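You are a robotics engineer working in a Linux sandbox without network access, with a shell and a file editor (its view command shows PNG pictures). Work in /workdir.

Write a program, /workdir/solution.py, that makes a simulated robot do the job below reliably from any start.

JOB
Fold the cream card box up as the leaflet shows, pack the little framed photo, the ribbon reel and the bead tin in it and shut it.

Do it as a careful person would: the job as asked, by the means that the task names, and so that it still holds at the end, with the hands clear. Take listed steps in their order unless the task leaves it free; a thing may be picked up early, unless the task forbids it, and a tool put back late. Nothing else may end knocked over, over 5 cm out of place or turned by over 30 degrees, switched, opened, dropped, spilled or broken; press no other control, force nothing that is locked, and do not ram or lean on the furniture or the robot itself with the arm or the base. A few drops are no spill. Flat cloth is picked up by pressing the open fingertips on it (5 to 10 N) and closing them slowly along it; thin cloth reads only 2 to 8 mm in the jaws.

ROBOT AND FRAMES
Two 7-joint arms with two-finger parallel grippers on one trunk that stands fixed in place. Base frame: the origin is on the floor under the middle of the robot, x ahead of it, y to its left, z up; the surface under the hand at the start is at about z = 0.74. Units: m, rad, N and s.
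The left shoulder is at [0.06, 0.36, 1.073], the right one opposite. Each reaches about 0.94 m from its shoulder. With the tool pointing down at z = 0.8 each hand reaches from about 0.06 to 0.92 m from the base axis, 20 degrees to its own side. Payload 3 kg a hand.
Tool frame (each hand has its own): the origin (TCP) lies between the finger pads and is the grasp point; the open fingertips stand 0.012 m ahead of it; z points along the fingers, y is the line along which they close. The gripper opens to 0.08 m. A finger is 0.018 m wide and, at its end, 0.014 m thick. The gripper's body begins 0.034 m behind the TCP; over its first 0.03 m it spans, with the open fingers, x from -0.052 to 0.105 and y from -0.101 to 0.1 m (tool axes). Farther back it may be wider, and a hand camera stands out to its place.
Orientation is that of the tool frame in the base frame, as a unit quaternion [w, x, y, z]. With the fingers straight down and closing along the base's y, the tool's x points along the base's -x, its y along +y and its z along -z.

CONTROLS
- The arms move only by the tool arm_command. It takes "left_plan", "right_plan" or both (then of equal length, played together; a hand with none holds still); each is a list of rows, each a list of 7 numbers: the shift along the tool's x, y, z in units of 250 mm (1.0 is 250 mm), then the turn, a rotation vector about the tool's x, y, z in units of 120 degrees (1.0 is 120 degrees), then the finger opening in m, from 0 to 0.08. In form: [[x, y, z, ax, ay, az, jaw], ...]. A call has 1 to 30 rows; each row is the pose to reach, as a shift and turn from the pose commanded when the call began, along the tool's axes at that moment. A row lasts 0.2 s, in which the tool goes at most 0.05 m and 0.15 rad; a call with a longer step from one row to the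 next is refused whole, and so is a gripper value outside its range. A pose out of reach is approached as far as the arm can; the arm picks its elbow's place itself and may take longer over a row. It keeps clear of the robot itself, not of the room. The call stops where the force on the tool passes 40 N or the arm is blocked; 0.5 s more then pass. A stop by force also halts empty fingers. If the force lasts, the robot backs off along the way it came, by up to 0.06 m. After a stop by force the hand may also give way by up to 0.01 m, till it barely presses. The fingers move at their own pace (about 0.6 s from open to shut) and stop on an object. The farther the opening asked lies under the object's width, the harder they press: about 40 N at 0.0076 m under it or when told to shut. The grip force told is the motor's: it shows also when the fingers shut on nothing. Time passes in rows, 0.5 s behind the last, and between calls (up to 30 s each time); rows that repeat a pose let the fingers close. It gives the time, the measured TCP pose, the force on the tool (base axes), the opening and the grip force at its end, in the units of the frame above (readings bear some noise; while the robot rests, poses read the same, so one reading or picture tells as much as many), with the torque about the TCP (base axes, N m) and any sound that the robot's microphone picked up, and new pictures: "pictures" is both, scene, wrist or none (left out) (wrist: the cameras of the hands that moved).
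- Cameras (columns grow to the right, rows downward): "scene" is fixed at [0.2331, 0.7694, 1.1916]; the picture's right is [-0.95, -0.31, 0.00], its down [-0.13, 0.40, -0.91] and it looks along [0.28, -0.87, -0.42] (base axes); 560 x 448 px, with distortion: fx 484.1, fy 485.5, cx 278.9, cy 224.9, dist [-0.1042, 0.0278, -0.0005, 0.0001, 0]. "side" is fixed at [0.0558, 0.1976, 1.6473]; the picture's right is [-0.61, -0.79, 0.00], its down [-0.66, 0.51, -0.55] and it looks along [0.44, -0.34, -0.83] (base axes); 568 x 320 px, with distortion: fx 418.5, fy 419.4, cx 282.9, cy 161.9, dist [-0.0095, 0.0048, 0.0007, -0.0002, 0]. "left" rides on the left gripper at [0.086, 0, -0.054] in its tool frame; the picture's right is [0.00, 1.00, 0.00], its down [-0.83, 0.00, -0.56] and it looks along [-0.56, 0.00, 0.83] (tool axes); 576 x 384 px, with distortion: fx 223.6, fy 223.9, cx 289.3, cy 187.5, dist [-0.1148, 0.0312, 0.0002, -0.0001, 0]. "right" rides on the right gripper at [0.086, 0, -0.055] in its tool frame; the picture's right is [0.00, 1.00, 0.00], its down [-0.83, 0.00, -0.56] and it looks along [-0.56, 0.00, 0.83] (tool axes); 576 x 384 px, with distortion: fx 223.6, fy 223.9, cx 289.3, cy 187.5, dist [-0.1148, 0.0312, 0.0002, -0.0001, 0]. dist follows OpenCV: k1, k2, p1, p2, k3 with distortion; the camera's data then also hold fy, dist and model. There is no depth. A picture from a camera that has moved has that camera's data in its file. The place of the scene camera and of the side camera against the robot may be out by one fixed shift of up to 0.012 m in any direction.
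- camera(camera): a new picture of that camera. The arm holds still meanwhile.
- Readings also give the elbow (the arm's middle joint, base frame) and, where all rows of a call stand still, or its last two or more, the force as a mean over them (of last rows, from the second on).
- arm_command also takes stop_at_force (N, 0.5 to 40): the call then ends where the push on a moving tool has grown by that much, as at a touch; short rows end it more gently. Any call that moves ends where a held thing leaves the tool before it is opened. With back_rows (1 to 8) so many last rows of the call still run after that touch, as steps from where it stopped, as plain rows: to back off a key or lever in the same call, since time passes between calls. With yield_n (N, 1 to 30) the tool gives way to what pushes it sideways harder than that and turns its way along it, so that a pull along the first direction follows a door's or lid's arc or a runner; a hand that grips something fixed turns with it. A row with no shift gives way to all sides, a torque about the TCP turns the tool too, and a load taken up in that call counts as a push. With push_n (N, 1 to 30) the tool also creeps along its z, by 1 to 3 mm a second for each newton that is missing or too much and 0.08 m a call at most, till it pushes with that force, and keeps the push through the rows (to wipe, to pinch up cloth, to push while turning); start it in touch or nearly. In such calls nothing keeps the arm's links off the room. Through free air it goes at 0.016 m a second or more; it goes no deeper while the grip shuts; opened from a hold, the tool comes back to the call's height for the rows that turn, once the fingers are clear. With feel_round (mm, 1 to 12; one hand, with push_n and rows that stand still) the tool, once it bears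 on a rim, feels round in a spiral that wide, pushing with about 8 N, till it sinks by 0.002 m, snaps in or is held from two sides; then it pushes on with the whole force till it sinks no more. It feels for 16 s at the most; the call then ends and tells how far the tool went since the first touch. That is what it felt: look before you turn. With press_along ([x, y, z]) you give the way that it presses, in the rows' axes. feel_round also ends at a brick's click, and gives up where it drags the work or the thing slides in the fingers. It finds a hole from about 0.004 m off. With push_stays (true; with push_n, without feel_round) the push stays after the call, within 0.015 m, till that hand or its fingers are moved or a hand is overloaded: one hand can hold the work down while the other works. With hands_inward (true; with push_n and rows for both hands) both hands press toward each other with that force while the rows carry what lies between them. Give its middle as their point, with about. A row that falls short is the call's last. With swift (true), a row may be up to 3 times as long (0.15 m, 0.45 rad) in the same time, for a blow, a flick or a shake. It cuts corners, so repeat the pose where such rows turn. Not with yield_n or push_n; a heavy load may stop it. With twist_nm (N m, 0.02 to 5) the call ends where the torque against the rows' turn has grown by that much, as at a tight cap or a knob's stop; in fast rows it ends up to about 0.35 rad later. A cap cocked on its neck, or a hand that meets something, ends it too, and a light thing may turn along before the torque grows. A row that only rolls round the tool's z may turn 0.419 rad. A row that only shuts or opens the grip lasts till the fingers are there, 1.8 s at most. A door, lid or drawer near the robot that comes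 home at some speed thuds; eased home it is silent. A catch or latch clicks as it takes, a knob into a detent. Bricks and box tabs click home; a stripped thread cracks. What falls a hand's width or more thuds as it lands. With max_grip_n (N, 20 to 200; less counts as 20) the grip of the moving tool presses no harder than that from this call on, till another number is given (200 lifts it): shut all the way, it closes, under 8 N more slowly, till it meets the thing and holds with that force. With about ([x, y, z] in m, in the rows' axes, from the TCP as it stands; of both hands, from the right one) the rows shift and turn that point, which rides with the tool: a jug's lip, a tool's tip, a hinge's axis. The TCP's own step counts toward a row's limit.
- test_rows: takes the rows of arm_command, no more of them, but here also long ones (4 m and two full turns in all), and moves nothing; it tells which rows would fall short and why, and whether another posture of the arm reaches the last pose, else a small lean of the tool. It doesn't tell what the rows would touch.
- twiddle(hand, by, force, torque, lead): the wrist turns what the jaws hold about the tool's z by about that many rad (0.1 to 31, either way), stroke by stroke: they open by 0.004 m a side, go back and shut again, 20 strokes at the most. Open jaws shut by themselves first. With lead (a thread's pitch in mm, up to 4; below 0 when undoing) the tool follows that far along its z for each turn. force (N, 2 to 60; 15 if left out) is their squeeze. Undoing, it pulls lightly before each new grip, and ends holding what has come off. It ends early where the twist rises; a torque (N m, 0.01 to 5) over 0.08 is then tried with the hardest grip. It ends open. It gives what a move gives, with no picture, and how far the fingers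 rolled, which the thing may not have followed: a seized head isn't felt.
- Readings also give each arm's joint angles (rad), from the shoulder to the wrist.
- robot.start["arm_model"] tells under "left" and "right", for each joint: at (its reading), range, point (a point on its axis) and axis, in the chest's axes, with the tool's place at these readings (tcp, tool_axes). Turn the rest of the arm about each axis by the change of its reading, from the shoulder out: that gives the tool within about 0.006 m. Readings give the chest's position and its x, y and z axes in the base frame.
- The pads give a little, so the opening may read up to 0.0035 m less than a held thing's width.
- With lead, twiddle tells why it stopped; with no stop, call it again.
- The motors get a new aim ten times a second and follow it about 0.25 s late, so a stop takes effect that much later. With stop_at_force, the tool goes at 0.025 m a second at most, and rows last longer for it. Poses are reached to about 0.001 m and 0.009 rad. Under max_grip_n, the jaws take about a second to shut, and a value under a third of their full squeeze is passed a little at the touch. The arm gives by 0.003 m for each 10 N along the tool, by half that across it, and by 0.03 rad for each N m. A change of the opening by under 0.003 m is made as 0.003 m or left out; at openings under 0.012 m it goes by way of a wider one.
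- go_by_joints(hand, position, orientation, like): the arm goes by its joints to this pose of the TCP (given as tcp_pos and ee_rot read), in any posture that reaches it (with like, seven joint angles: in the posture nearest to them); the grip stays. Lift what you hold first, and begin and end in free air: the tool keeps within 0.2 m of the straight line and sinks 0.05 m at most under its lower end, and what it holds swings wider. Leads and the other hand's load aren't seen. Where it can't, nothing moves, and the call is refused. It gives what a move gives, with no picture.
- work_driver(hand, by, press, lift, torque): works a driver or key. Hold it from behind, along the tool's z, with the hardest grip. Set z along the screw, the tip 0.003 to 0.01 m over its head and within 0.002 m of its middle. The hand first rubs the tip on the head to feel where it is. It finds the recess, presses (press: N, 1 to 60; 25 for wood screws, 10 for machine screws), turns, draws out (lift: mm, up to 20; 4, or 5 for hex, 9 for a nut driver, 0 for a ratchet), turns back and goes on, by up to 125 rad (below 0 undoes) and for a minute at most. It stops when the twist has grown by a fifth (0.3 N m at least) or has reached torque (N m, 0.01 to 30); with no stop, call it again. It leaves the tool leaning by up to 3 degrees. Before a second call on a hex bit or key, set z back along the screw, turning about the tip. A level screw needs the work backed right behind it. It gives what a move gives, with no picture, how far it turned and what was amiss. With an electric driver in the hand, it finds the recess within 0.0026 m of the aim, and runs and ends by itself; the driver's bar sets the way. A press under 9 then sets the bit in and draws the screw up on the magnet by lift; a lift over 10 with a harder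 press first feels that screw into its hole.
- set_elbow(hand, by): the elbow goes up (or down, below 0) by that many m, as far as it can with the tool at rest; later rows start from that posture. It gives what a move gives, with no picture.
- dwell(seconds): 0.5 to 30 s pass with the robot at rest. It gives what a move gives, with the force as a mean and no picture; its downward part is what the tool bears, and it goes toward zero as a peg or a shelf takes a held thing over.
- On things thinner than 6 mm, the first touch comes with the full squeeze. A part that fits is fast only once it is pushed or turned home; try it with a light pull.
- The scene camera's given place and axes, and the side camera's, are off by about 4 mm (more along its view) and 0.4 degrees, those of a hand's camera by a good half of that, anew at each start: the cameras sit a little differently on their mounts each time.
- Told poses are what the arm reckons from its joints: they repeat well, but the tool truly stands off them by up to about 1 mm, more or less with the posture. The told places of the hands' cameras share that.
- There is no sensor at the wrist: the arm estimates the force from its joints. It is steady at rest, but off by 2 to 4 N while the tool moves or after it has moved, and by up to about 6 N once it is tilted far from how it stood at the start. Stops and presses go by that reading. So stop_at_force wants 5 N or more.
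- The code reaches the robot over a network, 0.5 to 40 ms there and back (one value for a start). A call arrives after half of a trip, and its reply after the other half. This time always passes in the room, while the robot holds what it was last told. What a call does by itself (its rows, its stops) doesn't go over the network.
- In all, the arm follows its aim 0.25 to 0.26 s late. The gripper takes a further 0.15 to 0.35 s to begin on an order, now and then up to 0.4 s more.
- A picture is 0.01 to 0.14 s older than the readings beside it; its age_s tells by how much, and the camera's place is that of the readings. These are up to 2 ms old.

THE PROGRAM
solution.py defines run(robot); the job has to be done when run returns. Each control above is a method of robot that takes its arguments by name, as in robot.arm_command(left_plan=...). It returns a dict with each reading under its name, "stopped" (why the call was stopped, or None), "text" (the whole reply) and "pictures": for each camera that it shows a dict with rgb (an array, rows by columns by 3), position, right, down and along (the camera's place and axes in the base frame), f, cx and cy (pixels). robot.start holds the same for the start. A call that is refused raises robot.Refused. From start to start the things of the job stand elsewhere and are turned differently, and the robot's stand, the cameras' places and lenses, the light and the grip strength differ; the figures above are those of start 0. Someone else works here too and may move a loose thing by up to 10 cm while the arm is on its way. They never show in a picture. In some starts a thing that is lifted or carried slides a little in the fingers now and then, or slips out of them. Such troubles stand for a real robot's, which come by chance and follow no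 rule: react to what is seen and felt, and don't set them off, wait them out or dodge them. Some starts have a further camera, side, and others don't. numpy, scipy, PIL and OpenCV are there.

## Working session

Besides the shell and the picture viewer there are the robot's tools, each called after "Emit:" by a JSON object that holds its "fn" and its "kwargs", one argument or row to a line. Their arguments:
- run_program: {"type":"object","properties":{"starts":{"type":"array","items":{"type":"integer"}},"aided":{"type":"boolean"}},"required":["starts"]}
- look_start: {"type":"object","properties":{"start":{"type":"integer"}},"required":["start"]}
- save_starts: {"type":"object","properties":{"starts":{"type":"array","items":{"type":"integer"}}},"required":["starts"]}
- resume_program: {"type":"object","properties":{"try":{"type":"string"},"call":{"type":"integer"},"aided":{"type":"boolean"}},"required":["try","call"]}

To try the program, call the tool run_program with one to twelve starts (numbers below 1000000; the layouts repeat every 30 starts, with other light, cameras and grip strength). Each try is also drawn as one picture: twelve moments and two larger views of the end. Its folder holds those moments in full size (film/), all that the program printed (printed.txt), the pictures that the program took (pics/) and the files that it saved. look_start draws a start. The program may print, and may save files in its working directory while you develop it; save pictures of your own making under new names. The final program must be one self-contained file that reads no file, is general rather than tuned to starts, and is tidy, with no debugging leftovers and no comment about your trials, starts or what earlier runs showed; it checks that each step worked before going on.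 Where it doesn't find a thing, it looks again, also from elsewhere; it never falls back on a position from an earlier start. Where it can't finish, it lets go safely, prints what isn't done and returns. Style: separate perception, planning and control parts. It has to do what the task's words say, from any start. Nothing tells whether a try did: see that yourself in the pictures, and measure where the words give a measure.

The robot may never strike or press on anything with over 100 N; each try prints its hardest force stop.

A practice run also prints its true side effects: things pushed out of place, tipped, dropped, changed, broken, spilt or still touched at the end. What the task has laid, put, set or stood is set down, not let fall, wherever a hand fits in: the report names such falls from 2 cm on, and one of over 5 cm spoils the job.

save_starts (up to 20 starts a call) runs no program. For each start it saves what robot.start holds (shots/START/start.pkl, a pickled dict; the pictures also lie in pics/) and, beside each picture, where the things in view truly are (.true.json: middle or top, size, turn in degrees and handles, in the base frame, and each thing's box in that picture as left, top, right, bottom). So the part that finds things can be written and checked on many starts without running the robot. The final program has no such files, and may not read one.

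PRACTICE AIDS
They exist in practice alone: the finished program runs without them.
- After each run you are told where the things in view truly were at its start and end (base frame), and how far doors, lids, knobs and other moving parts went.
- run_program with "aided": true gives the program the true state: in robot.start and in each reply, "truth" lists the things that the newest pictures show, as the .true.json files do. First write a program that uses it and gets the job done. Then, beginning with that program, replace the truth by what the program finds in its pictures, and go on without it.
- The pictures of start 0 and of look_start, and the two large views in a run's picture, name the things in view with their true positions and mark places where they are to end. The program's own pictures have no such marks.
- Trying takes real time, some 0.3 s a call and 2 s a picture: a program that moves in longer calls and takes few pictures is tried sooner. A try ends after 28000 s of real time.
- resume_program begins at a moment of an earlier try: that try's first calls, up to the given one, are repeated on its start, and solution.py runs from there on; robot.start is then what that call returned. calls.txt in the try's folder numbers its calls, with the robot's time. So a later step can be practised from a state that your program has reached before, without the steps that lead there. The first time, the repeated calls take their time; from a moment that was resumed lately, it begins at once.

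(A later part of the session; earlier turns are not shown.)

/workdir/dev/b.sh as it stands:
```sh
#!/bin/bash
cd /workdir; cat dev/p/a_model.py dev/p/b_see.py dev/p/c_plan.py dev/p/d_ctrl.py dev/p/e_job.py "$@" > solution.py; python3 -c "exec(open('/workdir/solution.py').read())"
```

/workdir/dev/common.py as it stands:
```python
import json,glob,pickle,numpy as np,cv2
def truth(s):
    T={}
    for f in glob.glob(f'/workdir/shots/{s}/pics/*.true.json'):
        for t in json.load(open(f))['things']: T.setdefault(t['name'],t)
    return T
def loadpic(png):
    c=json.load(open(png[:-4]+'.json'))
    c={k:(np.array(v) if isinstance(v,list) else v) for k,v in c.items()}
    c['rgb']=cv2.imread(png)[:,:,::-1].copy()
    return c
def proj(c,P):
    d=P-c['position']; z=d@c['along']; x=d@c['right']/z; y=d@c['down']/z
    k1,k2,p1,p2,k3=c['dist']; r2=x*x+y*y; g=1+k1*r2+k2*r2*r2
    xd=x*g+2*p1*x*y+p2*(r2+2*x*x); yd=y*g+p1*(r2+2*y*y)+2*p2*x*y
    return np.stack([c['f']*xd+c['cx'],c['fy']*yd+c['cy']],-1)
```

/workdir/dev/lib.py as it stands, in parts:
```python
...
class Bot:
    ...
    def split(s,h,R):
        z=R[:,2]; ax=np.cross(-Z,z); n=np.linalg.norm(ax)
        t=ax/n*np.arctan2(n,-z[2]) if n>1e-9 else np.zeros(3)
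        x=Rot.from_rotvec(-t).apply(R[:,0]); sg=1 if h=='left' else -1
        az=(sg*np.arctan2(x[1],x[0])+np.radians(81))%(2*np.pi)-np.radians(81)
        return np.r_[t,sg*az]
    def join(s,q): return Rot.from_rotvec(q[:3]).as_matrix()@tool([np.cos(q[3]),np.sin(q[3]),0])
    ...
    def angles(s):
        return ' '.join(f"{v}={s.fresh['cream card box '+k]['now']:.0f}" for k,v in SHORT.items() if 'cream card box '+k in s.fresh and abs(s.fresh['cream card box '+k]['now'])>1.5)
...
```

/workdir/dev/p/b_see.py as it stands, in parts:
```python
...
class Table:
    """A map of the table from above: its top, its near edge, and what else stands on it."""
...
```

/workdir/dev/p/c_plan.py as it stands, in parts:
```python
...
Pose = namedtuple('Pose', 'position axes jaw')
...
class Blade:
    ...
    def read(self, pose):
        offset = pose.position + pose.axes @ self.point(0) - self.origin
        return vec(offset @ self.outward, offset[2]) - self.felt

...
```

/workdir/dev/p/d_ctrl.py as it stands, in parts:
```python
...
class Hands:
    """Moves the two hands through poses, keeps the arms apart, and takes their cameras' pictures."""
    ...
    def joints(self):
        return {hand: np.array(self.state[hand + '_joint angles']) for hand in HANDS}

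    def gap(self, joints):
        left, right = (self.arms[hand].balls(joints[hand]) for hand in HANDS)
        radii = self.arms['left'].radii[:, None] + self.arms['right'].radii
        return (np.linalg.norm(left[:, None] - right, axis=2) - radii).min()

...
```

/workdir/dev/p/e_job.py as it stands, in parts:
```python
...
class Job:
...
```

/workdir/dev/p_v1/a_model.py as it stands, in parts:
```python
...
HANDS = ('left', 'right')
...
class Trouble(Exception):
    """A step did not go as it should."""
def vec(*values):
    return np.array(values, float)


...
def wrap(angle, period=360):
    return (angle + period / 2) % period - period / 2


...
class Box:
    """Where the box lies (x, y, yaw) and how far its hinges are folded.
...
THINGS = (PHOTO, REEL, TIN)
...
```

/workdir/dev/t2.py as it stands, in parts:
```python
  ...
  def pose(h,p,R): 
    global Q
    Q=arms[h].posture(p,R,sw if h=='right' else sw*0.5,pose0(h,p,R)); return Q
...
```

```bash
cd /workdir; cat dev/p/e_job.py
```

```text
# ======================================================================================
# The job
# ======================================================================================

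ATTEMPTS = 3
ELBOW_SWING = {'left': 15, 'right': 38}
ROLL = ('front wall', 'wall top', 'inner wall')


class Job:
    def __init__(self, robot):
        self.hands, self.scene = Hands(robot), Scene()
        self.doubtful, self.rivals = [], []

    @property
    def stance(self):
        return Stance(self.scene.box)

    def angle(self, hinge):
        return self.scene.box.angles[hinge]

    def expect(self, angles):
        """Notes the folds that a move should leave; the next look at the box measures them."""
        self.scene.box = self.scene.box.but(angles=angles)
        self.doubtful += [hinge for hinge in angles if hinge not in self.doubtful]

    # ---------------------------------------------------------------- getting about

    def route(self, hand, goal, height):
        """Up, across and down to just over a goal; the hand turns and swings only well away from the other."""
        stance, start = self.stance, self.hands.aim[hand]
        level = TABLE_Z + (height or max(130, stance.height() + 65))
        way = [shifted(start, Z * (level - start.position[2]))] if start.position[2] < level - 5 else []
        ends = [shifted(start, Z * max(0, level - start.position[2]), goal.jaw), shifted(goal, Z * max(0, level - goal.position[2]))]
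        other, outward = self.hands.aim[HANDS[hand == 'left']].position, stance.outward(hand)
        turning = np.linalg.norm(turn_between(start.axes, goal.axes)) > 0.45
        if turning or abs((goal.position - start.position) @ stance.ex) > 80:
            lack = [max(0, (240 if turning else 190) - (end.position - other) @ outward) for end in ends]
            way += [shifted(end, outward * d) for end, d in zip(ends, lack) if max(lack) > 0]
        return way + ends[1:]

    def travel(self, hand, goal, height=None):
        way = self.route(hand, goal, height)
        drop = way[-1].position[2] - goal.position[2]
        way += [shifted(goal, Z * z) for z in (48, 36, 24, 13, 4) if z < drop]
        self.hands.move(hand, way + [goal], trim=True)

    def watch(self):
        """Takes both hands up to their ends of the box, the outer one first."""
        stance = self.stance
        for hand in sorted(HANDS, key=lambda h: (stance.watching(h).position - self.hands.aim[h].position) @ stance.outward(h),
                           reverse=True):
            self.travel(hand, stance.watching(hand))
        for hand in HANDS:
            self.hands.swing_elbow(hand, ELBOW_SWING[hand])

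    def overlook(self, x, y=0.0):
        self.hands.move_both({hand: [Pose(vec(x, y + side * 215, TABLE_Z + 305), tool(-X, -10), OPEN)]
                              for hand, side in zip(HANDS, (1, -1))}, trim=True)
        return self.views()

    def let_go(self):
        """Opens the jaws a little and lifts both hands off whatever they were at."""
        for hand in HANDS:
            now = self.hands.measured(hand)
            self.hands.aim[hand] = now._replace(jaw=self.hands.aim[hand].jaw)
            if now.jaw > self.hands.aim[hand].jaw + 1.5:
                self.hands.grip(hand, min(OPEN, now.jaw + 8))
            start = self.hands.aim[hand]
            if start.position[2] < TABLE_Z + 150:
                self.hands.move(hand, [shifted(start, Z * (TABLE_Z + 160 - start.position[2]))], step=15)

    # ---------------------------------------------------------------- looking

    def views(self):
        return [self.hands.view(hand) for hand in HANDS]

    def survey(self):
        for x in (380, 480, 560, 380):
            views = self.overlook(x)
            self.scene.box = Scene.find_blank(views)
            if self.scene.box is None:
                continue
            views += self.overlook(self.scene.box.pose[0] + 40, self.scene.box.at(0, 64, 0)[1])
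            self.watch()
            if self.scene.survey(views + self.views(), self.scene.box):
                return
        raise Trouble('the flat box was not found')

    def inspect(self):
        """Looks at the box from both ends, and from higher up if it is not found."""
        self.watch()
        views = self.views()
        if not self.scene.follow_box(views, self.doubtful, self.rivals):
            views = self.overlook(self.scene.box.pose[0], self.scene.box.at(0, 64, 0)[1])
            if not self.scene.follow_box(views, self.doubtful, self.rivals):
                raise Trouble('the box was not found')
            self.watch()
        self.doubtful, self.rivals = [], []
        self.scene.follow_things(views)

    def confirm(self, hand):
        """A last look by the working hand, in case the box was moved meanwhile."""
        before = self.scene.box.pose
        if not self.scene.follow_box([self.hands.view(hand)]):
            raise Trouble('the box is not in sight')
        if np.linalg.norm((self.scene.box.pose - before) * (1, 1, 3)) > 9:
            raise Trouble('the box has been moved')

    def find(self, thing):
        """Looks for a thing from the usual places, then all along the table."""
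        x = self.scene.box.pose[0]
        for spot in ((x, 0), (x, 130), (x, -130), (x - 110, 0), (x + 100, 0)):
            if thing in self.scene.follow_things(self.overlook(*spot)):
                return
        raise Trouble(f'the {thing.name} was not found')

    # ---------------------------------------------------------------- moving the things and the box

    def others(self, thing):
        return {t: pose for t, pose in self.scene.places.items() if t is not thing}

    def pick(self, thing, camera_side):
        """Grips a thing after a close look at it; gives the hand, and the camera's bearing against the thing."""
        scene = self.scene
        for _ in range(ATTEMPTS + 1):
            if thing not in scene.places:
                self.find(thing)
                self.watch()
            pose = scene.places.pop(thing)
            hand = nearer_hand(pose)
            turn = grasp_turn(scene.table, thing, pose, self.others(thing), camera_side)
            axes = tool(vec(*heading(pose[2] + turn), 0))
            other = HANDS[hand == 'left']
            self.travel(other, self.stance.aside(other))
            self.travel(hand, Pose(on_table((0, 0), pose, 125) - axes[:, 0] * 30, axes, OPEN))
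            seen = find_thing(self.hands.view(hand), thing, CARD * (thing in scene.packed))
            if seen is None:
                continue
            seen[2] = pose[2] if thing is REEL else pose[2] + wrap(seen[2] - pose[2], 180)
            scene.places[thing] = seen
            if np.linalg.norm((seen - pose) * (1, 1, 0.7)) > 15:
                continue
            grip = Pose(on_table((0, 0), seen, 16), tool(vec(*heading(seen[2] + turn), 0)), min(OPEN, thing.width + 22))
            self.travel(hand, grip, 70)
            if abs(self.hands.grip(hand, thing.width - 9) - thing.width) < 4:
                return hand, turn
            self.hands.grip(hand, grip.jaw)
        raise Trouble(f'the {thing.name} could not be gripped')

    def put(self, hand, thing, place, height):
        """Carries the held thing at this height of the tool, sets it down and lets go."""
        self.travel(hand, shifted(place, Z * 4), height)
        if self.hands.measured(hand).jaw < thing.width - 5:
            raise Trouble(f'the {thing.name} slipped out of the fingers')
        self.hands.move(hand, [place], step=2)
        self.hands.grip(hand, thing.width + 4)
        self.hands.move(hand, [shifted(self.hands.aim[hand], Z * z) for z in (10, 22, 80)])

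    def set_aside(self, thing, room):
        hand, turn = self.pick(thing, -X)
        spot = spare_place(self.scene.table, room, thing, self.scene.places.pop(thing), self.others(thing))
        self.put(hand, thing, self.hands.aim[hand]._replace(position=on_table((0, 0), spot, 16.3)), 40)
        self.scene.places[thing] = spot

    def take_handle(self):
        stance = self.stance
        hand, grip = stance.handle(30)
        other = HANDS[hand == 'left']
        self.travel(other, stance.aside(other))
        self.travel(hand, stance.handle(30, 40)[1])
        self.hands.move(hand, [grip], step=12, trim=True)
        self.hands.grip(hand, 12)
        if not 1 < self.hands.grip(hand, 0) < 14:
            raise Trouble('the fingers missed the wall of the box')
        return hand

    def drop_handle(self, hand):
        self.hands.grip(hand, 26)
        self.hands.move(hand, [self.stance.handle(26, 50)[1]], step=15)

    def slide_box(self, goal):
        hand, box = self.take_handle(), self.scene.box
        way = [box.but(pose) for pose in slide_path(box.pose, goal)]
        self.hands.move(hand, [Stance(b).handle(0)[1] for b in way], step=12, turn=3)
        self.scene.box = way[-1]
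        self.drop_handle(hand)

    def make_room(self):
        """Sets aside what lies in the way and, once it has a wall to take it by, slides the box to a good place."""
        scene = self.scene
        for _ in range(6):
            loose = {thing: pose for thing, pose in scene.places.items() if thing not in scene.packed}
            goal = work_place(scene.table, scene.box, loose)
            room = room_needed(scene.table, scene.box, goal)
            blocking = in_the_way(scene.table, room, loose)
            if blocking:
                self.set_aside(blocking[0], room)
            elif goal is not scene.box.pose and self.angle(('side', self.stance.near)) > 70:
                self.slide_box(goal)
            else:
                return
            self.inspect()

    # ---------------------------------------------------------------- folding

    def hold_down(self, hand, x, y, camera_side, jaw, force):
        """Presses the card on the table with the open fingertips; the other hand then checks where it lies."""
        hands = self.hands
        contact = touching(self.scene.box.at(x, y, CARD), tool(camera_side), jaw)
        self.travel(hand, shifted(contact, Z * 6))
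        idle = hands.force(hand)
        hands.move(hand, [contact, pushing(hand, contact, -0.6 * force * Z)], step=3)
        felt = hands.force(hand) - idle
        hands.move(hand, [pushing(hand, hands.aim[hand], felt * (0.7, 0.7, 1) - force * Z)] * 2, step=3)
        if hands.force(hand)[2] - idle[2] < 0.5 * force or abs(hands.measured(hand).position[2] - contact.position[2]) > 2.5:
            raise Trouble('the fingertips do not hold the card down')
        self.confirm(HANDS[hand == 'left'])

    def lift_edge(self, blade):
        """Raises a flat panel: the finger feels the card's height, then bears on its cut edge and swings it up."""
        hands, hand, length = self.hands, blade.hand, blade.length
        supported = (blade.origin[0] - self.scene.table.edge) / max(0.05, -blade.outward[0]) - 30
        probe = min(length - 32, max(-35, supported))
        self.travel(hand, blade.at(probe, 9))
        hands.move(hand, [blade.at(probe, CARD / 2)], step=2)
        blade.felt[1] += blade.read(hands.measured(hand))[1] - CARD
        hands.move(hand, [blade.at(probe, 7), blade.at(length + 4.5, 7), blade.at(length + 4.5, 2)], step=12)
        height = 2.6 - blade.read(hands.measured(hand))[1]
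        hands.move(hand, [blade.at(length + 4.5, height), blade.on_edge(0, 0, height), blade.on_edge(0, 6.6, height)], step=2)
        blade.felt[0] += np.clip(blade.read(hands.measured(hand))[0] - length + 1, -4, 4)
        hands.move(hand, [blade.on_edge(a, np.interp(a, (20, 60), (11, 7)), height) for a in range(0, 71, 7)])

    def fold_over(self, blade, start, peak, force, spread=False):
        """Bends a panel to a peak well past upright and holds it there, since it springs part of the way back."""
        hands, hand, length = self.hands, blade.hand, blade.length
        if start < 10:
            self.lift_edge(blade)
            hands.move(hand, [blade.at(18, length + 12), blade.at(length + 8, length)])
        else:
            self.travel(hand, blade.at(length + 8, length))
        first = 20 if start < 10 else min(20, max(8, start - 15))
        way = [blade.on_face(a, np.interp(a, (120, peak), (4, force)) if force else 0, spread=spread)
               for a in np.linspace(first, peak, 15)]
        hands.move(hand, [blade.at(length + 8, 8)] + way + way[-1:] * 2)
        hands.wait(8)
        hands.move(hand, [blade.on_face(a, spread=spread) for a in np.linspace(peak, 48, 10)]
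                   + [blade.at(length + 6, length - 8), blade.at(length + 6, length + 20)])

    def fold_side(self, side):
        stance = self.stance
        self.hold_down(stance.back, 0, 97, -side * stance.ex, OPEN, 28)
        blade = Blade(stance.front, self.scene.box, (side * SIDE_X, -50), side * X, SIDE_LENGTH, -stance.ey)
        start = self.angle(('side', side))
        self.expect({('side', side): 87})
        self.fold_over(blade, start, 147, 12)

    def fold_ears(self, end, name):
        stance = self.stance
        hand, holder = (stance.back, stance.front)[::end]
        self.hold_down(holder, 0, -150 if end > 0 else 200, -end * stance.ey, 60, 15)
        stance = self.stance
        for side in (1, -1):
            if self.angle((name, side)) < 65:
                self.expect({(name, side): 92, ('side', side): 82})
                self.travel(hand, ear_pose(stance, side, end, 0, 34))
                way = [ear_pose(stance, side, end, a) for a in np.linspace(0, 150, 15)]
                self.hands.move(hand, [ear_pose(stance, side, end, 0, 12)] + way + way[-1:])
                self.hands.wait(8)
                way = [ear_pose(stance, side, end, a)._replace(axes=way[-1].axes) for a in np.linspace(150, 55, 6)]
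                self.hands.move(hand, way + [shifted(way[-1], Z * 60)])

    def true_sides(self):
        """Pushes the side walls upright again, so that the front ears stand clear of the front crease's ends."""
        stance = self.stance
        self.hold_down(stance.back, 0, 200, stance.ey, 60, 15)
        for side in (1, -1):
            blade = Blade(stance.front, self.scene.box, (side * SIDE_X, -35), side * X, SIDE_LENGTH, -stance.ey)
            self.expect({('side', side): 87})
            self.travel(stance.front, blade.at(22, 30))
            self.hands.move(stance.front, [blade.at(u, 30) for u in (8, -3.3, -6.3, -6.3, -6.3, -6.3, -2, 14)] + [blade.at(14, 70)])

    def roll_front(self):
        """Raises the front wall, rolls the inner wall over the ears and presses its tabs home."""
        hands, stance = self.hands, self.stance
        hand, x = stance.front, 38 * stance.near
        self.hold_down(stance.back, -x, 97, -stance.homeward, OPEN, 27)
        stance = self.stance
        blade = Blade(hand, stance.box, (x, -END_Y), -Y, 95, stance.homeward)
        flat = self.angle('front wall') + self.angle('wall top') + self.angle('inner wall') < 12
        self.expect(dict(zip(ROLL, (89, 85, 95))))
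        if flat:
            lifter = Blade(hand, stance.box, (0, -125), -Y, 46.5, stance.homeward)
            self.lift_edge(lifter)
            hands.wait(5)
            blade.felt = lifter.felt
            hands.move(hand, [blade.at(70, 62), blade.at(104, 58)])
        else:
            self.travel(hand, blade.at(104, 58))
        for way in roll_paths(blade):
            hands.move(hand, way, step=8)
        hands.move(hand, pinch_path(stance, blade))
        if not 6 < hands.measured(hand).jaw < 12.5:
            raise Trouble('the inner wall did not come upright')
        hands.grip(hand, 30)
        press = touching(stance.box.at(x, -68, 70), tool(stance.homeward), 0)
        hands.move(hand, [shifted(hands.aim[hand], Z * 65)] + [press] * 4 + [shifted(press, -16 * Z)], step=15, trim=True)
        hands.move(hand, [shifted(press, -z * Z) for z in (20, 22, 24, 26, 28, 30, 30, 30)])
        hands.move(hand, [press], step=10)

    def crease_back(self):
        """Folds the back wall by tipping the tray up onto it, which leaves the lid flat on the table."""
        hands, stance = self.hands, self.stance
        self.hold_down(stance.back, 0, 245, stance.ey, 60, 25)
        stance, start = self.stance, self.angle('back wall')
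        self.travel(stance.front, tipping_pose(stance, start, gap=12))
        self.scene.box.tipped = True
        self.expect({'back wall': 43})
        hands.move(stance.front, [tipping_pose(stance, start, gap=2), tipping_pose(stance, start, 11)], step=3)
        hands.move(stance.front, [tipping_pose(stance, a, 11) for a in np.linspace(start, 86, 30)])
        hands.wait(8)
        hands.move(stance.front, [tipping_pose(stance, a, np.interp(a, (50, 86), (3, 11))) for a in np.linspace(86, 50, 12)]
                   + [tipping_pose(stance, 48, gap=8), tipping_pose(stance, 45, gap=25)])

    def hold_lid(self):
        stance = self.stance
        self.travel(stance.back, stance.watching(stance.back, 370))
        self.hold_down(stance.front, 0, 136, -stance.ey, 60, 27)

    def fold_wings(self):
        self.hold_lid()
        stance = self.stance
        for side in (stance.near, -stance.near):
            start = self.angle(('wing', side))
            if start < 86:
                self.expect({('wing', side): 94})
                blade = Blade(stance.back, stance.box, (side * WING_X, 239), side * X, WING_LENGTH, stance.ey, 10)
                self.fold_over(blade, start, 156, 7)

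    def fold_flap(self):
        self.hold_lid()
        stance, start = self.stance, self.angle('flap')
        self.expect({'flap': 62})
        blade = Blade(stance.back, stance.box, (40 * stance.near, FLAP_Y), Y, FLAP_LENGTH, stance.homeward)
        self.fold_over(blade, start, 104, 0, spread=True)

    def set_tray_down(self):
        hand, box = self.take_handle(), self.scene.box
        self.rivals = [box]
        self.hands.move(hand, [Stance(box.but(angles={'back wall': a})).handle(0)[1]
                               for a in np.linspace(box.angles['back wall'], 0, 14)])
        self.scene.box = Box(box.pose, box.angles)
        self.expect({'back wall': 40})
        self.drop_handle(hand)

    # ---------------------------------------------------------------- packing and shutting

    def is_packed(self, thing):
        """Whether the thing was last seen on the box's floor, clear of the walls and of where flap and wings come down."""
        if thing not in self.scene.places:
            return False
        x, y, _ = self.scene.box.local(on_table(footprint(thing), self.scene.places[thing])).T
        return abs(x).max() < 76 and y.min() > -62 and y.max() < 72

    def pack(self, thing):
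        stance = self.stance
        hand, _ = self.pick(thing, -stance.ey if thing is not PHOTO else -X)
        over_lid = stance.box.local(self.hands.aim[hand].position)[1] > END_Y
        self.scene.places.pop(thing)
        self.scene.packed.add(thing)
        self.put(hand, thing, Pose(stance.box.at(*thing.seat, 19), tool(-stance.ey), thing.width - 9),
                 stance.height() + 30 if over_lid else 74)

    def shut(self):
        """One hand brings the lid over and backs the wall; the other tucks the flap in behind the front roll."""
        hands, stance = self.hands, self.stance
        front, back = stance.front, stance.back
        wall, lid = self.angle('back wall'), self.angle('lid')
        self.travel(back, stance.aside(back))
        self.travel(front, stance.poking(front, -90, 38, 35), 130)
        hands.move(front, [stance.poking(front, -END_Y - 2, 38, 35)], step=6, trim=True)
        along = np.interp(wall + lid, (60, 85), (130, 95))
        behind = lid_pose(stance, wall, lid, along + 2, gap=14)
        self.travel(back, shifted(behind, 25 * stance.ey))
        self.expect({'back wall': 88, 'lid': 92})
        way = [behind] + [lid_pose(stance, a, lid, along) for a in np.linspace(wall, 88, 10)]
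        way += [lid_pose(stance, 88, a, min(along, r), jaw) for a, r, jaw in ((10, 128, 20), (20, 120, 50), (30, 105, OPEN)) if a > lid]
        hands.move(back, way)
        hands.move(back, [lid_pose(stance, 86, 40, 88, OPEN), spanning_pose(stance, 43, 7.5)], step=15)
        hands.move(back, [spanning_pose(stance, a) for a in (42, 32, 22)], step=5)
        hands.move(front, [stance.poking(front, -110, 40, 35), stance.poking(front, -110, 95, 30),
                           flap_pose(stance, 22, 55, gap=10)], step=20)
        hands.move(front, [flap_pose(stance, 22, a, n) for a, n in ((60, 0), (75, 1), (85, 2), (93, 3), (99, 4))], step=4)
        hands.move_both({front: [flap_pose(stance, a, 99, 4) for a in (19, 16, 13)],
                         back: [spanning_pose(stance, a) for a in (19, 16, 13)]})
        hands.move(front, [stance.poking(front, -95, 66, 25), stance.poking(front, -170, 90, 25)], step=20)
        hands.move(back, [spanning_pose(stance, a) for a in (7, 3, 0, -2)], turn=3)
        hands.wait(8)
        self.scene.box.angles['flap'] = 89
        hands.move(back, [shifted(hands.aim[back], stance.ey * y + Z * z) for y, z in ((5, 3), (12, 50))], step=5)

    # ---------------------------------------------------------------- the order of work

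    def steps(self):
        """(what, action, test that it is done, whether it needs room for folding)"""
        def folded(least, *hinges):
            return lambda: all(self.angle(hinge) > least for hinge in hinges)

        def pair(name):
            return (name, 1), (name, -1)

        near = self.stance.near
        return [
            ('fold the near side', lambda: self.fold_side(near), folded(76, ('side', near)), True),
            ('fold the far side', lambda: self.fold_side(-near), folded(76, ('side', -near)), True),
            ('fold the back ears', lambda: self.fold_ears(1, 'back ear'), folded(65, *pair('back ear')), True),
            ('fold the front ears', lambda: self.fold_ears(-1, 'front ear'), folded(65, *pair('front ear')), True),
            ('true the sides', self.true_sides, folded(80, *pair('side')), True),
            ('roll and lock the front wall', self.roll_front, folded(78, 'front wall'), True),
            ('fold the back wall', self.crease_back, folded(28, 'back wall'), True),
            ('fold the wings of the lid', self.fold_wings, folded(86, *pair('wing')), True),
            ('fold the flap of the lid', self.fold_flap, folded(45, 'flap'), True),
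            ('set the tray down', self.set_tray_down, lambda: not self.scene.box.tipped, False),
            *((f'pack the {t.name}', lambda t=t: self.pack(t), lambda t=t: self.is_packed(t), False) for t in THINGS),
            ('shut the lid', self.shut, lambda: self.angle('back wall') + self.angle('lid') > 172, False)]

    def carry_out(self, what, action, is_done, needs_room):
        for _ in range(ATTEMPTS):
            try:
                if needs_room:
                    self.make_room()
                action()
            except Trouble as trouble:
                print(f'Trying to {what}: {trouble}.')
                self.let_go()
            self.inspect()
            if is_done():
                return
        raise Trouble(f'could not {what}')

    def run(self):
        remaining = ['fold the box', 'pack it', 'shut it']
        try:
            self.survey()
            steps = self.steps()
            for k, step in enumerate(steps):
                remaining = [later[0] for later in steps[k:]]
                self.carry_out(*step)
            print('The box is folded, packed and shut.')
        except Trouble as trouble:
            print(f'Giving up: {trouble}. Not done: {", ".join(remaining)}.')
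            try:
                self.let_go()
            except Trouble as second:
                print(f'The hands could not be lifted clear: {second}.')


def run(robot):
    Job(robot).run()
```

```bash
cd /workdir; cat dev/lib.py | head -220; cat shots/5/pics/*left.true.json | head -c 3500; cat dev/lay.py
```

```text
import numpy as np, cv2
from scipy.spatial.transform import Rotation as Rot
np.set_printoptions(precision=4,suppress=True,linewidth=200)
def quat_R(q): return Rot.from_quat([q[1],q[2],q[3],q[0]]).as_matrix()
def R_quat(R):
    q=Rot.from_matrix(R).as_quat(); return [q[3],q[0],q[1],q[2]]
def rot(axis,deg):
    a=np.array(axis,float); return Rot.from_rotvec(a/np.linalg.norm(a)*np.radians(deg)).as_matrix()
X,Y,Z=np.eye(3)
DOWN=np.diag([-1.,1.,-1.])
def V(*a): return np.array(a,float)
def tool(xdir,zdir=-Z):
    z=np.array(zdir,float); z/=np.linalg.norm(z); x=np.array(xdir,float); x=x-z*(x@z); x/=np.linalg.norm(x)
    return np.stack([x,np.cross(z,x),z],1)
SHORT={'right side':'Rs','left side':'Ls','right front ear':'RFe','left front ear':'LFe','right back ear':'RBe','left back ear':'LBe','front wall':'F','wall top':'T','inner wall':'I','back wall':'B','lid':'L','lid flap':'Fl','right lid wing':'Rw','left lid wing':'Lw'}
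class Bot:
    def __init__(s,robot):
        s.r=robot; s.last=robot.start; s.T={}; s.n=0
        s.cmd={h:[np.array(s.last[h+'_tcp_pos']),quat_R(s.last[h+'_ee_rot'])] for h in ('left','right')}
        s.jaw={h:min(0.08,max(0,s.last[h+'_width'])) for h in s.cmd}
        s.note(s.last)
        m=s.last.get('arm_model') or ARM_MODEL
        s.arms={h:Arm(m[h],np.array(s.last['chest position']),s.last['chest axes']) for h in s.cmd}; s.gmin=(9,)
    def joints(s): return {h:np.array(s.last[h+'_joint angles']) for h in s.cmd}
    def foresee(s,P,i,j):
        q=s.joints()
        for k in range(i,j):
            for h in P: q[h]=s.arms[h].ik(q[h],*P[h][k][:2])
            s.gmin=min(s.gmin,arm_gap(s.arms,q))
        return q
    def note(s,r):
        s.last={**s.last,**r}
        tr=r.get('truth')
        if isinstance(tr,dict): tr=tr.get('things')
        s.fresh={}
        for t in tr or []:
            s.T[t['name']]=t; s.fresh[t['name']]=t
    def meas(s,h): return np.array(s.last[h+'_tcp_pos']),quat_R(s.last[h+'_ee_rot'])
    def force(s,h): return np.array(s.last[h+'_contact_force'])
    def split(s,h,R):
        z=R[:,2]; ax=np.cross(-Z,z); n=np.linalg.norm(ax)
        t=ax/n*np.arctan2(n,-z[2]) if n>1e-9 else np.zeros(3)
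        x=Rot.from_rotvec(-t).apply(R[:,0]); sg=1 if h=='left' else -1
        az=(sg*np.arctan2(x[1],x[0])+np.radians(81))%(2*np.pi)-np.radians(81)
        return np.r_[t,sg*az]
    def join(s,q): return Rot.from_rotvec(q[:3]).as_matrix()@tool([np.cos(q[3]),np.sin(q[3]),0])
    def dense(s,h,way,step,astep):
        p0,R0=s.cmd[h]; j0=s.jaw[h]; out=[]
        for w in way:
            p=np.array(w[0],float); R=R0 if w[1] is None else w[1]; j=w[2] if len(w)>2 else j0
            q0,q=s.split(h,R0),s.split(h,R)
            n=int(max(np.linalg.norm(p-p0)/step,(np.linalg.norm((q-q0)[:3])*0.6+np.linalg.norm(q-q0)*0.75)/astep)-1e-6)+1
            for k in range(1,n+1): out.append((p0+(p-p0)*k/n,s.join(q0+(q-q0)*k/n),j))
            p0,R0,j0=p,R,j
        return out
    def move(s,left=None,right=None,step=0.045,astep=0.11,pics='none',free=False,**kw):
        P={h:s.dense(h,w,step,astep) for h,w in (('left',left),('right',right)) if w}
        n=max(len(v) for v in P.values())
        for h in P: P[h]+= [P[h][-1]]*(n-len(P[h]))
        i=0
        while i<n:
            j=min(n,i+30)
            for h in P:
                for k in range(i,j):
                    if np.linalg.norm(Rot.from_matrix(s.cmd[h][1].T@P[h][k][1]).as_rotvec())>2.0: j=min(j,k); break
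            a={}
            for h in P:
                p0,R0=s.cmd[h]
                a[h+'_plan']=[[float(v) for v in list(R0.T@(p-p0)/0.25)+list(Rot.from_matrix(R0.T@R).as_rotvec()/np.radians(120))+[jw]] for p,R,jw in P[h][i:j]]
            q=s.foresee(P,i,j)
            if s.gmin[0]<0.002: print('   GAP',s.n,s.gmin); assert s.gmin[0]>-0.025
            r=s.r.arm_command(**a,pictures=pics if j==n else 'none',**kw); s.n+=1
            s.note(r); s.gmin=min(s.gmin,arm_gap(s.arms,s.joints()))
            e=max(abs(q[h]-s.joints()[h]).max() for h in P)
            if e>0.15 and not r['stopped']: print('   q off',s.n,[(q[h]-s.joints()[h]).round(2) for h in P])
            for h in P:
                p,R,jw=P[h][j-1]; s.jaw[h]=jw
                pm,Rm=s.meas(h)
                if r['stopped'] or 'push_n' in kw or h+' hand out of reach' in r['text']:
                    s.cmd[h]=[pm,Rm]
                elif free:
                    e=np.linalg.norm(pm-p); k=max(0.4,1-0.0007/max(e,1e-6)) if j==n else 0
                    s.cmd[h]=[p+k*(pm-p),R@Rot.from_rotvec(0.3*Rot.from_matrix(R.T@Rm).as_rotvec()).as_matrix()]
                else: s.cmd[h]=[p,R]
            ex=[l for l in r['text'].split('\n') if not l.startswith(('left_','right_','chest','clock','left joints allow','right joints allow','stops so far'))]
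            if ex and not (r['stopped'] and 'changed by as much' in r['text'] and len(ex)==1): print('   !',s.n,' | '.join(ex).replace('the force on the tool changed by as much as was asked; the commanded pose now lies on the row\'s line, as far along as the tool got','touch')[:220])
            assert 'other arm' not in r['text'] and 'passed its limit' not in r['text']
            if r['stopped'] or any(np.linalg.norm(s.cmd[h][0]-P[h][j-1][0])>0.006 for h in P): break
            i=j
        return r
    def go(s,h,p,R=None,jaw=None,**kw):
        return s.move(**{h:[(p,R,s.jaw[h] if jaw is None else jaw)]},**kw)
    def path(s,h,way,**kw): return s.move(**{h:way},**kw)
    def cam(s,c):
        r=s.r.camera(camera=c); s.n+=1; s.note(r); return r
    def angles(s):
        return ' '.join(f"{v}={s.fresh['cream card box '+k]['now']:.0f}" for k,v in SHORT.items() if 'cream card box '+k in s.fresh and abs(s.fresh['cream card box '+k]['now'])>1.5)
    def show(s,tag,h=None):
        b=s.fresh.get('cream card box')
        bx=b and (b['centre'],b['yaw'],b['tilt']); same=bx==getattr(s,'bx',0); s.bx=bx
        g=s.gmin; s.gmin=(9,)
        print(f'[{s.n}] {tag}:',s.angles(),*([f'| gap {g[0]*1000:.0f} {g[1:]}'] if g[0]<0.04 else []),*([] if same else ['| box',bx]), *( ['|',(s.meas(h)[0]*1000).round().astype(int),'F',s.force(h).round().astype(int),'w',round(s.last[h+'_width']*1000,1)] if h else []))
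    def frame(s):
        b=s.T['cream card box']; c=np.array(b['centre']); c[2]=0.74
        yaw=b['yaw']
        return c,rot(Z,yaw)
{"time_s": 0.0, "things": [{"name": "cream card box", "centre": [0.512, -0.013, 0.741], "size": [0.173, 0.153, 0.003], "yaw": -177.0, "tilt": 0, "foot_top_z": [0.74, 0.743], "box": [36, -14, 195, 114]}, {"name": "little framed photo", "centre": [0.645, 0.23, 0.748], "size": [0.054, 0.074, 0.017], "yaw": -71.0, "tilt": 0, "foot_top_z": [0.74, 0.757], "box": [268, 105, 315, 160]}, {"name": "cream card box inside", "top": [0.512, -0.014, 0.743], "size": [0.146, 0.116], "yaw": -177.0}, {"name": "ribbon reel", "centre": [0.509, 0.235, 0.749], "size": [0.05, 0.05, 0.018], "yaw": -103.0, "tilt": 0, "foot_top_z": [0.74, 0.758], "box": [278, 16, 317, 58]}, {"name": "bead tin", "centre": [0.553, -0.365, 0.749], "size": [0.062, 0.042, 0.018], "yaw": -85.0, "tilt": 0, "foot_top_z": [0.74, 0.758]}, {"name": "cream card box lid", "centre": [0.521, -0.206, 0.741], "moves": "turns", "axis": [-1.0, -0.05, 0.0], "pivot": [0.518, -0.134, 0.741], "now": 0.0, "shut_open": [90.0, 0.0], "box": [-26, -23, 80, 117]}, {"name": "cream card box right lid wing", "centre": [0.422, -0.213, 0.741], "handles": [[0.411, -0.224, 0.741]], "moves": "turns", "axis": [-0.05, 1.0, 0.0], "pivot": [0.439, -0.21, 0.741], "now": 0.0, "shut_open": [90.0, 0.0]}, {"name": "cream card box back wall", "centre": [0.516, -0.112, 0.741], "moves": "turns", "axis": [-1.0, -0.05, 0.0], "pivot": [0.515, -0.089, 0.741], "now": -0.0, "shut_open": [90.0, 0.0], "box": [-8, -20, 107, 115]}, {"name": "cream card box lid flap", "centre": [0.525, -0.295, 0.741], "handles": [[0.526, -0.306, 0.741]], "moves": "turns", "axis": [-1.0, -0.05, 0.0], "pivot": [0.524, -0.277, 0.741], "now": 0.0, "shut_open":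 [90.0, 0.0]}, {"name": "cream card box right back ear", "centre": [0.408, -0.117, 0.741], "handles": [[0.413, -0.135, 0.741]], "moves": "turns", "axis": [-1.0, -0.05, 0.0], "pivot": [0.406, -0.091, 0.741], "now": 0.0, "shut_open": [90.0, 0.0]}, {"name": "cream card box left front ear", "centre": [0.616, 0.094, 0.741], "handles": [[0.605, 0.116, 0.741]], "moves": "turns", "axis": [1.0, 0.05, 0.0], "pivot": [0.618, 0.066, 0.741], "now": -0.0, "shut_open": [90.0, 0.0], "box": [188, 102, 228, 129]}, {"name": "cream card box inner wall", "centre": [0.504, 0.138, 0.741], "handles": [[0.504, 0.152, 0.741]], "moves": "turns", "axis": [1.0, 0.05, 0.0], "pivot": [0.506, 0.116, 0.741], "now": 0.0, "shut_open": [90.0, 0.0], "box": [194, -15, 251, 100]}, {"name": "cream card box left lid wing", "centre": [0.62, -0.204, 0.741], "handles": [[0.633, -0.213, 0.741]], "moves": "turns", "axis": [0.05, -1.0, 0.0], "pivot": [0.603, -0.202, 0.741], "now": 0.0, "shut_open": [90.0, 0.0], "box": [3, 112, 77, 137]}, {"name": "cream card box wall top", "centre": [0.506, 0.112, 0.741], "moves": "turns", "axis": [1.0, 0.05, 0.0], "pivot": [0.506, 0.109, 0.741], "now": -0.0, "shut_open": [90.0, 0.0], "box": [189, -14, 225, 100]}, {"name": "cream card box front wall", "centre": [0.507, 0.086, 0.741], "moves": "turns", "axis": [1.0, 0.05, 0.0], "pivot": [0.508, 0.064, 0.741], "now": -0.0, "shut_open": [90.0, 0.0], "box": [153, -14, 223, 106]}, {"name": "cream card box left back ear", "centre": [0.625, -0.106, 0.741], "handles": [[0.617, -0.126, 0.741]], "moves": "turns", "axis": [-1.0, -0.05, 0.0], "pivot": [0.625, -0.081, 0.741], "now": 0.0, "shut_open": [90.0, 0.0], "box": [78, 112, 117, 138]}]}import sys; sys.path.insert(0,'/workdir/dev')
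from common import *
for s in range(30):
    T=truth(s); b=T['cream card box']
    o=' '.join(f"{n.split()[-1]}({T[n]['centre'][0]*1000:.0f},{T[n]['centre'][1]*1000:.0f},{T[n]['yaw']:.0f})" for n in T if not n.startswith('cream card box'))
    print(s,f"box({b['centre'][0]*1000:.0f},{b['centre'][1]*1000:.0f},{b['yaw']:.0f})",o)
print(json.dumps({k:v for k,v in truth(5).items() if not k.startswith('cream card box ')})[:2500])
```

```bash
cd /workdir; cat dev/am.py | head -c 600; echo; cat > dev/hook.py <<'EOF'


# ---- DEV HOOK ----
import traceback, pickle, base64, zlib, time as _time
np.set_printoptions(precision=1, suppress=True, linewidth=200)
_SHORT = {'right side': ('side', 1), 'left side': ('side', -1), 'right front ear': ('front ear', 1), 'left front ear': ('front ear', -1),
          'right back ear': ('back ear', 1), 'left back ear': ('back ear', -1), 'front wall': 'front wall', 'wall top': 'wall top',
          'inner wall': 'inner wall', 'back wall': 'back wall', 'lid': 'lid', 'lid flap': 'flap', 'right lid wing': ('wing', 1), 'left lid wing': ('wing', -1)}
_AB = dict(zip(_SHORT.values(), 'Rs Ls RFe LFe RBe LBe F T I B L Fl Rw Lw'.split()))
_D = dict(n=0, T={}, gap=999, last=0, k=0, cpu=_time.process_time())
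_call = Hands.call
def _hcall(self, control, **a):
    r = _call(self, control, **a)
    _D['n'] += 1
    if control != 'camera': _D['last'] = _D['n']; _D['T'] = {}
    tr = r.get('truth')
    if isinstance(tr, dict): tr = tr.get('things')
    if control == 'camera':
        for t in tr or []: _D['T'][t['name']] = t
    _D['gap'] = min(_D['gap'], self.gap(self.joints()))
    ex = [l for l in r['text'].split('\n') if not l.startswith(('left_', 'right_', 'chest', 'clock', 'left joints allow', 'right joints allow', 'stops so far', 'truth'))]
    if ex and control in ('arm_command', 'dwell'): print('   !', _D['n'], ' | '.join(ex)[:200])
    return r
Hands.call = _hcall
def _report(job, tag):
    T, sc = _D['T'], job.scene
    s = f"[{_D['n']} t={job.hands.state['clock']:.0f} cpu={_time.process_time()-_D['cpu']:.0f}] {tag} box={sc.box.pose}"
    b = T.get('cream card box')
    if b and not sc.box.tipped:
        s += f" err={vec(sc.box.pose[0]-b['centre'][0]*1000, sc.box.pose[1]-b['centre'][1]*1000, wrap(sc.box.pose[2]-b['yaw']))}"
    for k, h in _SHORT.items():
        t = T.get('cream card box ' + k)
        if sc.box.angles[h] or (t and abs(t['now']) > 2): s += f" {_AB[h]}={sc.box.angles[h]:.0f}" + (f"/{t['now']:.0f}" if t else '')
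    if _D['gap'] < 15: s += f" GAP {_D['gap']:.0f}"
    _D['gap'] = 999
    print(s)
def _state(job):
    sc = job.scene
    return dict(box=(sc.box.pose, sc.box.angles, sc.box.tipped), places={t.name: p for t, p in sc.places.items()}, packed=[t.name for t in sc.packed],
                table=dict(sc.table.__dict__), cams={h: c.__dict__ for h, c in job.hands.cameras.items()}, aim={h: tuple(p) for h, p in job.hands.aim.items()},
                start={k: job.hands.state[k] for k in ('arm_model', 'chest position', 'chest axes')}, call=_D['last'], k=_D['k'],
                job={k: v for k, v in job.__dict__.items() if k not in ('hands', 'scene', 'rivals')})
_fit = fit_box
def fit_box(*a, **k):
    f = _fit(*a, **k); _D['fit'] = (f.support, round(f.share, 2)); return f
_insp = Job.inspect
def _hinsp(self, *a, **k):
    r = _insp(self, *a, **k); _report(self, f"inspect {_D['fit']}"); return r
Job.inspect = _hinsp
_conf = Job.confirm
def _hconf(self, *a, **k):
    try: return _conf(self, *a, **k)
    finally: _report(self, f"  confirm {_D['fit']}") if VERBOSE else 0
Job.confirm = _hconf
_surv = Job.survey
def _hsurv(self):
    if RESUME:
        st = RESUME; sc = self.scene
        sc.box = Box(*st['box']); by = {t.name: t for t in THINGS}
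        sc.places = {by[n]: p for n, p in st['places'].items()}; sc.packed = {by[n] for n in st['packed']}
        sc.table = Table.__new__(Table); sc.table.__dict__.update(st['table'])
        for h in HANDS: self.hands.cameras[h].__dict__.update(st['cams'][h]); self.hands.aim[h] = Pose(*st['aim'][h])
        self.__dict__.update(st['job']); _D['n'] = _D['last'] = st['call']
        return
    _surv(self); _report(self, f"survey {_D['fit']}")
    print('   edge', self.scene.table.edge, 'things', {t.name[-5:]: p for t, p in self.scene.places.items()}, 'cam', [c.error for c in self.hands.cameras.values()])
Job.survey = _hsurv
_carry = Job.carry_out
def _hcarry(self, what, *a):
    _D['k'] += 1
    if RESUME and _D['k'] < RESUME['k']: return
    if STOP and _D['k'] >= STOP: raise SystemExit
    pickle.dump(_state(self), open(f"state{_D['k']}.pkl", 'wb'))
    print(f"== {_D['k']} {what} (call {_D['last']})")
    return _carry(self, what, *a)
Job.carry_out = _hcarry
_tinit = Trouble.__init__
def _htinit(self, *a):
    _tinit(self, *a); print('   TROUBLE at', _D['n'], [f'{f.name}:{f.lineno}' for f in traceback.extract_stack()[:-1] if not f.name.startswith('_')][-5:])
Trouble.__init__ = _htinit
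RESUME = None; STOP = 0; VERBOSE = 1
def run(robot):
    if RESUME: robot.start.update({k: v for k, v in RESUME['start'].items()})
    try: Job(robot).run()
    except SystemExit: pass
    except Exception: print(traceback.format_exc())
EOF
cat > dev/res.sh <<'EOF'
#!/bin/bash
# res.sh RUN K [STOP] [extra files]
cd /workdir; d=$(ls -d runs/$1_*); f=$(find $d -name state$2.pkl)
python3 - "$f" "${3:-0}" <<'PY' > /tmp/res.py
import sys,pickle,base64,zlib
b=open(sys.argv[1],'rb').read(); print(f"RESUME = pickle.loads(zlib.decompress(base64.b64decode({base64.b64encode(zlib.compress(b))!r}))); STOP = {sys.argv[2]}")
print(sys.argv[1],'call',pickle.loads(b)['call'],file=sys.stderr)
PY
shift; shift; shift
sh dev/b.sh dev/hook.py /tmp/res.py "$@"
EOF
chmod +x dev/res.sh; sh dev/b.sh dev/hook.py
```

```text
ARM_MODEL={'left': {'at': [0.16214, 0.06615, 0.08308, 2.07415, -0.00279, 1.0013, 0.24976], 'range': [[-2.86234, 2.86234], [-1.72788, 1.72788], [-2.86234, 2.86234], [0.10472, 3.03687], [-2.86234, 2.86234], [-0.57596, 3.12414], [-3.64774, 2.07694]], 'point': [[0.06, 0.36, 0.0], [0.06, 0.36, 0.0], [0.0806, 0.3566, 0.3153], [0.1605, 0.3366, 0.3099], [0.5172, 0.2467, 0.1724], [0.5172, 0.2467, 0.1724], [0.6025, 0.2249, 0.0654]], 'axis': [[0.0, 0.0, -1.0], [0.1614, 0.9869, 0.0], [-0.0653, 0.0107, -0.9978], [0.2425, 0.9701, -0.0055], [-0.8164, 0.2071, 0.539], [0.244, 0.9698, -0.0031], [0.0005, 0.003, 
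```

Emit:
{"fn": "run_program", "kwargs": {
  "starts": [5],
  "aided": true
}}

```text
start 5: the program ran to its end; ended at 239 s after 110 calls; force stops 0; side effects: none; picture: runs/064_start5/film.png
truly, at the start (base frame, m): cream card box middle [0.512, -0.013, 0.741], turned -177.0 degrees; little framed photo middle [0.645, 0.23, 0.748], turned -71.0 degrees; cream card box inside top [0.512, -0.014, 0.743], turned -177.0 degrees; ribbon reel middle [0.509, 0.235, 0.749], turned -103.0 degrees; bead tin middle [0.553, -0.365, 0.749], turned -85.0 degrees; cream card box lid middle [0.521, -0.206, 0.741], turned to 0.0 degrees (shut 90.0, open 0.0); cream card box right lid wing middle [0.422, -0.213, 0.741], turned to 0.0 degrees (shut 90.0, open 0.0); cream card box back wall middle [0.516, -0.112, 0.741], turned to -0.0 degrees (shut 90.0, open 0.0); cream card box lid flap middle [0.525, -0.295, 0.741], turned to 0.0 degrees (shut 90.0, open 0.0); cream card box right back ear middle [0.408, -0.117, 0.741], turned to 0.0 degrees (shut 90.0, open 0.0); cream card box left front ear middle [0.616, 0.094, 0.741], turned to -0.0 degrees (shut 90.0, open 0.0); cream card box inner wall middle [0.504, 0.138, 0.741], turned to 0.0 degrees (shut 90.0, open 0.0); cream card box left lid wing middle [0.62, -0.204, 0.741], turned to 0.0 degrees (shut 90.0, open 0.0); cream card box wall top middle [0.506, 0.112, 0.741], turned to -0.0 degrees (shut 90.0, open 0.0); cream card box front wall middle [0.507, 0.086, 0.741], turned to -0.0 degrees (shut 90.0, open 0.0); cream card box left back ear middle [0.625, -0.106, 0.741], turned to 0.0 degrees (shut 90.0, open 0.0)
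truly, at the end (base frame, m): cream card box middle [0.494, 0.039, 0.742], turned -177.0 degrees; little framed photo middle [0.645, 0.23, 0.748], turned -71.0 degrees; cream card box inside top [0.495, 0.037, 0.743], turned -177.0 degrees; ribbon reel middle [0.508, 0.295, 0.749], turned -103.0 degrees; bead tin middle [0.553, -0.365, 0.749], turned -85.0 degrees; cream card box inner wall middle [0.488, 0.19, 0.742], turned to 0.1 degrees (shut 90.0, open 0.0); cream card box wall top middle [0.489, 0.164, 0.742], turned to -0.1 degrees (shut 90.0, open 0.0); cream card box lid middle [0.503, -0.154, 0.741], turned to 0.0 degrees (shut 90.0, open 0.0); cream card box front wall middle [0.49, 0.138, 0.742], turned to -0.0 degrees (shut 90.0, open 0.0); cream card box right front ear middle [0.396, 0.136, 0.764], turned to -12.7 degrees (shut 90.0, open 0.0); cream card box left front ear middle [0.584, 0.144, 0.764], turned to -11.6 degrees (shut 90.0, open 0.0); cream card box lid flap middle [0.507, -0.243, 0.742], turned to 0.0 degrees (shut 90.0, open 0.0); cream card box right lid wing middle [0.404, -0.161, 0.742], turned to 0.2 degrees (shut 90.0, open 0.0); cream card box right back ear middle [0.408, -0.063, 0.764], turned to -6.4 degrees (shut 90.0, open 0.0); cream card box back wall middle [0.499, -0.06, 0.741], turned to 0.0 degrees (shut 90.0, open 0.0); cream card box left lid wing middle [0.602, -0.152, 0.742], turned to 0.2 degrees (shut 90.0, open 0.0)
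truly, parts that move: cream card box lid turns from 90 (shut) to 0 (open) degrees: 0 at the start, 0 to 0.1 on the way, 0 at the end; cream card box right lid wing turns from 90 (shut) to 0 (open) degrees: 0 at the start, 0 to 0.2 on the way, 0.2 at the end; cream card box back wall turns from 90 (shut) to 0 (open) degrees: -0 at the start, -0.2 to -0 on the way, 0 at the end; cream card box lid flap turns from 90 (shut) to 0 (open) degrees: 0 at the start, 0 to 0 on the way, 0 at the end; cream card box right back ear turns from 90 (shut) to 0 (open) degrees: 0 at the start, -27.9 to 0.4 on the way, -6.4 at the end; cream card box left front ear turns from 90 (shut) to 0 (open) degrees: -0 at the start, -26.6 to 0.1 on the way, -11.6 at the end; cream card box inner wall turns from 90 (shut) to 0 (open) degrees: 0 at the start, 0 to 0.2 on the way, 0.1 at the end; cream card box left lid wing turns from 90 (shut) to 0 (open) degrees: 0 at the start, 0 to 0.2 on the way, 0.2 at the end
13 GAP 10
== 2 fold the far side (call 40)
[54 t=120 cpu=21] inspect (189, 0.86) box=[492.1  39.1 179.7] err=[ 0.1  0.1 -0.3] Rs=87 RFe=0/-13 RBe=0/-13
[58 t=128 cpu=21]   confirm (63, 0.85) box=[491.8  38.6 179.6] err=[-0.2 -0.4 -0.4] Rs=87/87 RBe=0/-13
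[71 t=164 cpu=24] inspect (188, 0.79) box=[488.6  39.  180.6] err=[-0.4  0.  -0.4] Rs=87 Ls=86 RFe=0/-13 LFe=0/-12 RBe=0/-13 GAP 10
== 3 fold the back ears (call 69)
[75 t=172 cpu=26]   confirm (120, 0.8) box=[488.3  40.  180.6] err=[-0.7  1.  -0.4] Rs=87/86 Ls=86/86 RFe=0/-13 LFe=0/-12
   ! 77 right hand out of reach, approached as far as the arm can: row 3 (row 3: joint 3 at its end (1 is at the shoulder); short by 0.007 m and 0.087 rad)
   TROUBLE at 77 ['carry_out:1430', '<lambda>:1414', 'fold_ears:1266', 'move:966', 'move_both:961']
Trying to fold the back ears: a pose is out of reach.
[84 t=190 cpu=29] inspect (180, 0.8) box=[492.2  39.1 181.8] err=[-0.8  0.1 -0.2] Rs=87 Ls=86 RFe=0/-13 LFe=0/-12 RBe=-6/-6
[88 t=198 cpu=30]   confirm (128, 0.86) box=[492.3  39.7 181.8] err=[-0.7  0.7 -0.2] Rs=87/86 Ls=86/86 RFe=0/-13 LFe=0/-12 RBe=-6/-6
   ! 90 right hand out of reach, approached as far as the arm can: row 2 (row 2: joint 3 at its end (1 is at the shoulder); short by 0.005 m and 0.0 rad)
   TROUBLE at 90 ['carry_out:1430', '<lambda>:1414', 'fold_ears:1266', 'move:966', 'move_both:961']
Trying to fold the back ears: a pose is out of reach.
[97 t=215 cpu=32] inspect (183, 0.8) box=[492.9  38.8 182.3] err=[-0.1 -0.2  0.3] Rs=88 Ls=86 RFe=0/-13 LFe=0/-12 RBe=-5/-6
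[101 t=222 cpu=33]   confirm (132, 0.86) box=[493.1  39.5 182.3] err=[0.1 0.5 0.3] Rs=88/86 Ls=86/86 RFe=0/-13 LFe=0/-12 RBe=-5/-6
   ! 103 right hand out of reach, approached as far as the arm can: row 2 (row 2: joint 3 at its end (1 is at the shoulder); short by 0.005 m and 0.0 rad)
   TROUBLE at 103 ['carry_out:1430', '<lambda>:1414', 'fold_ears:1266', 'move:966', 'move_both:961']
Trying to fold the back ears: a pose is out of reach.
[110 t=239 cpu=36] inspect (186, 0.81) box=[494.3  38.8 182.7] err=[ 0.3 -0.2 -0.3] Rs=88 Ls=86 RFe=0/-13 LFe=0/-12 RBe=-5/-6
   TROUBLE at 110 ['<module>:74', 'run:1541', 'run:1446', 'carry_out:1437']
Giving up: could not fold the back ears. Not done: fold the back ears, fold the front ears, true the sides, roll and lock the front wall, fold the back wall, fold the wings of the lid, fold the flap of the lid, set the tray down, pack the little framed photo, pack the ribbon reel, pack the bead tin, shut the lid.
```

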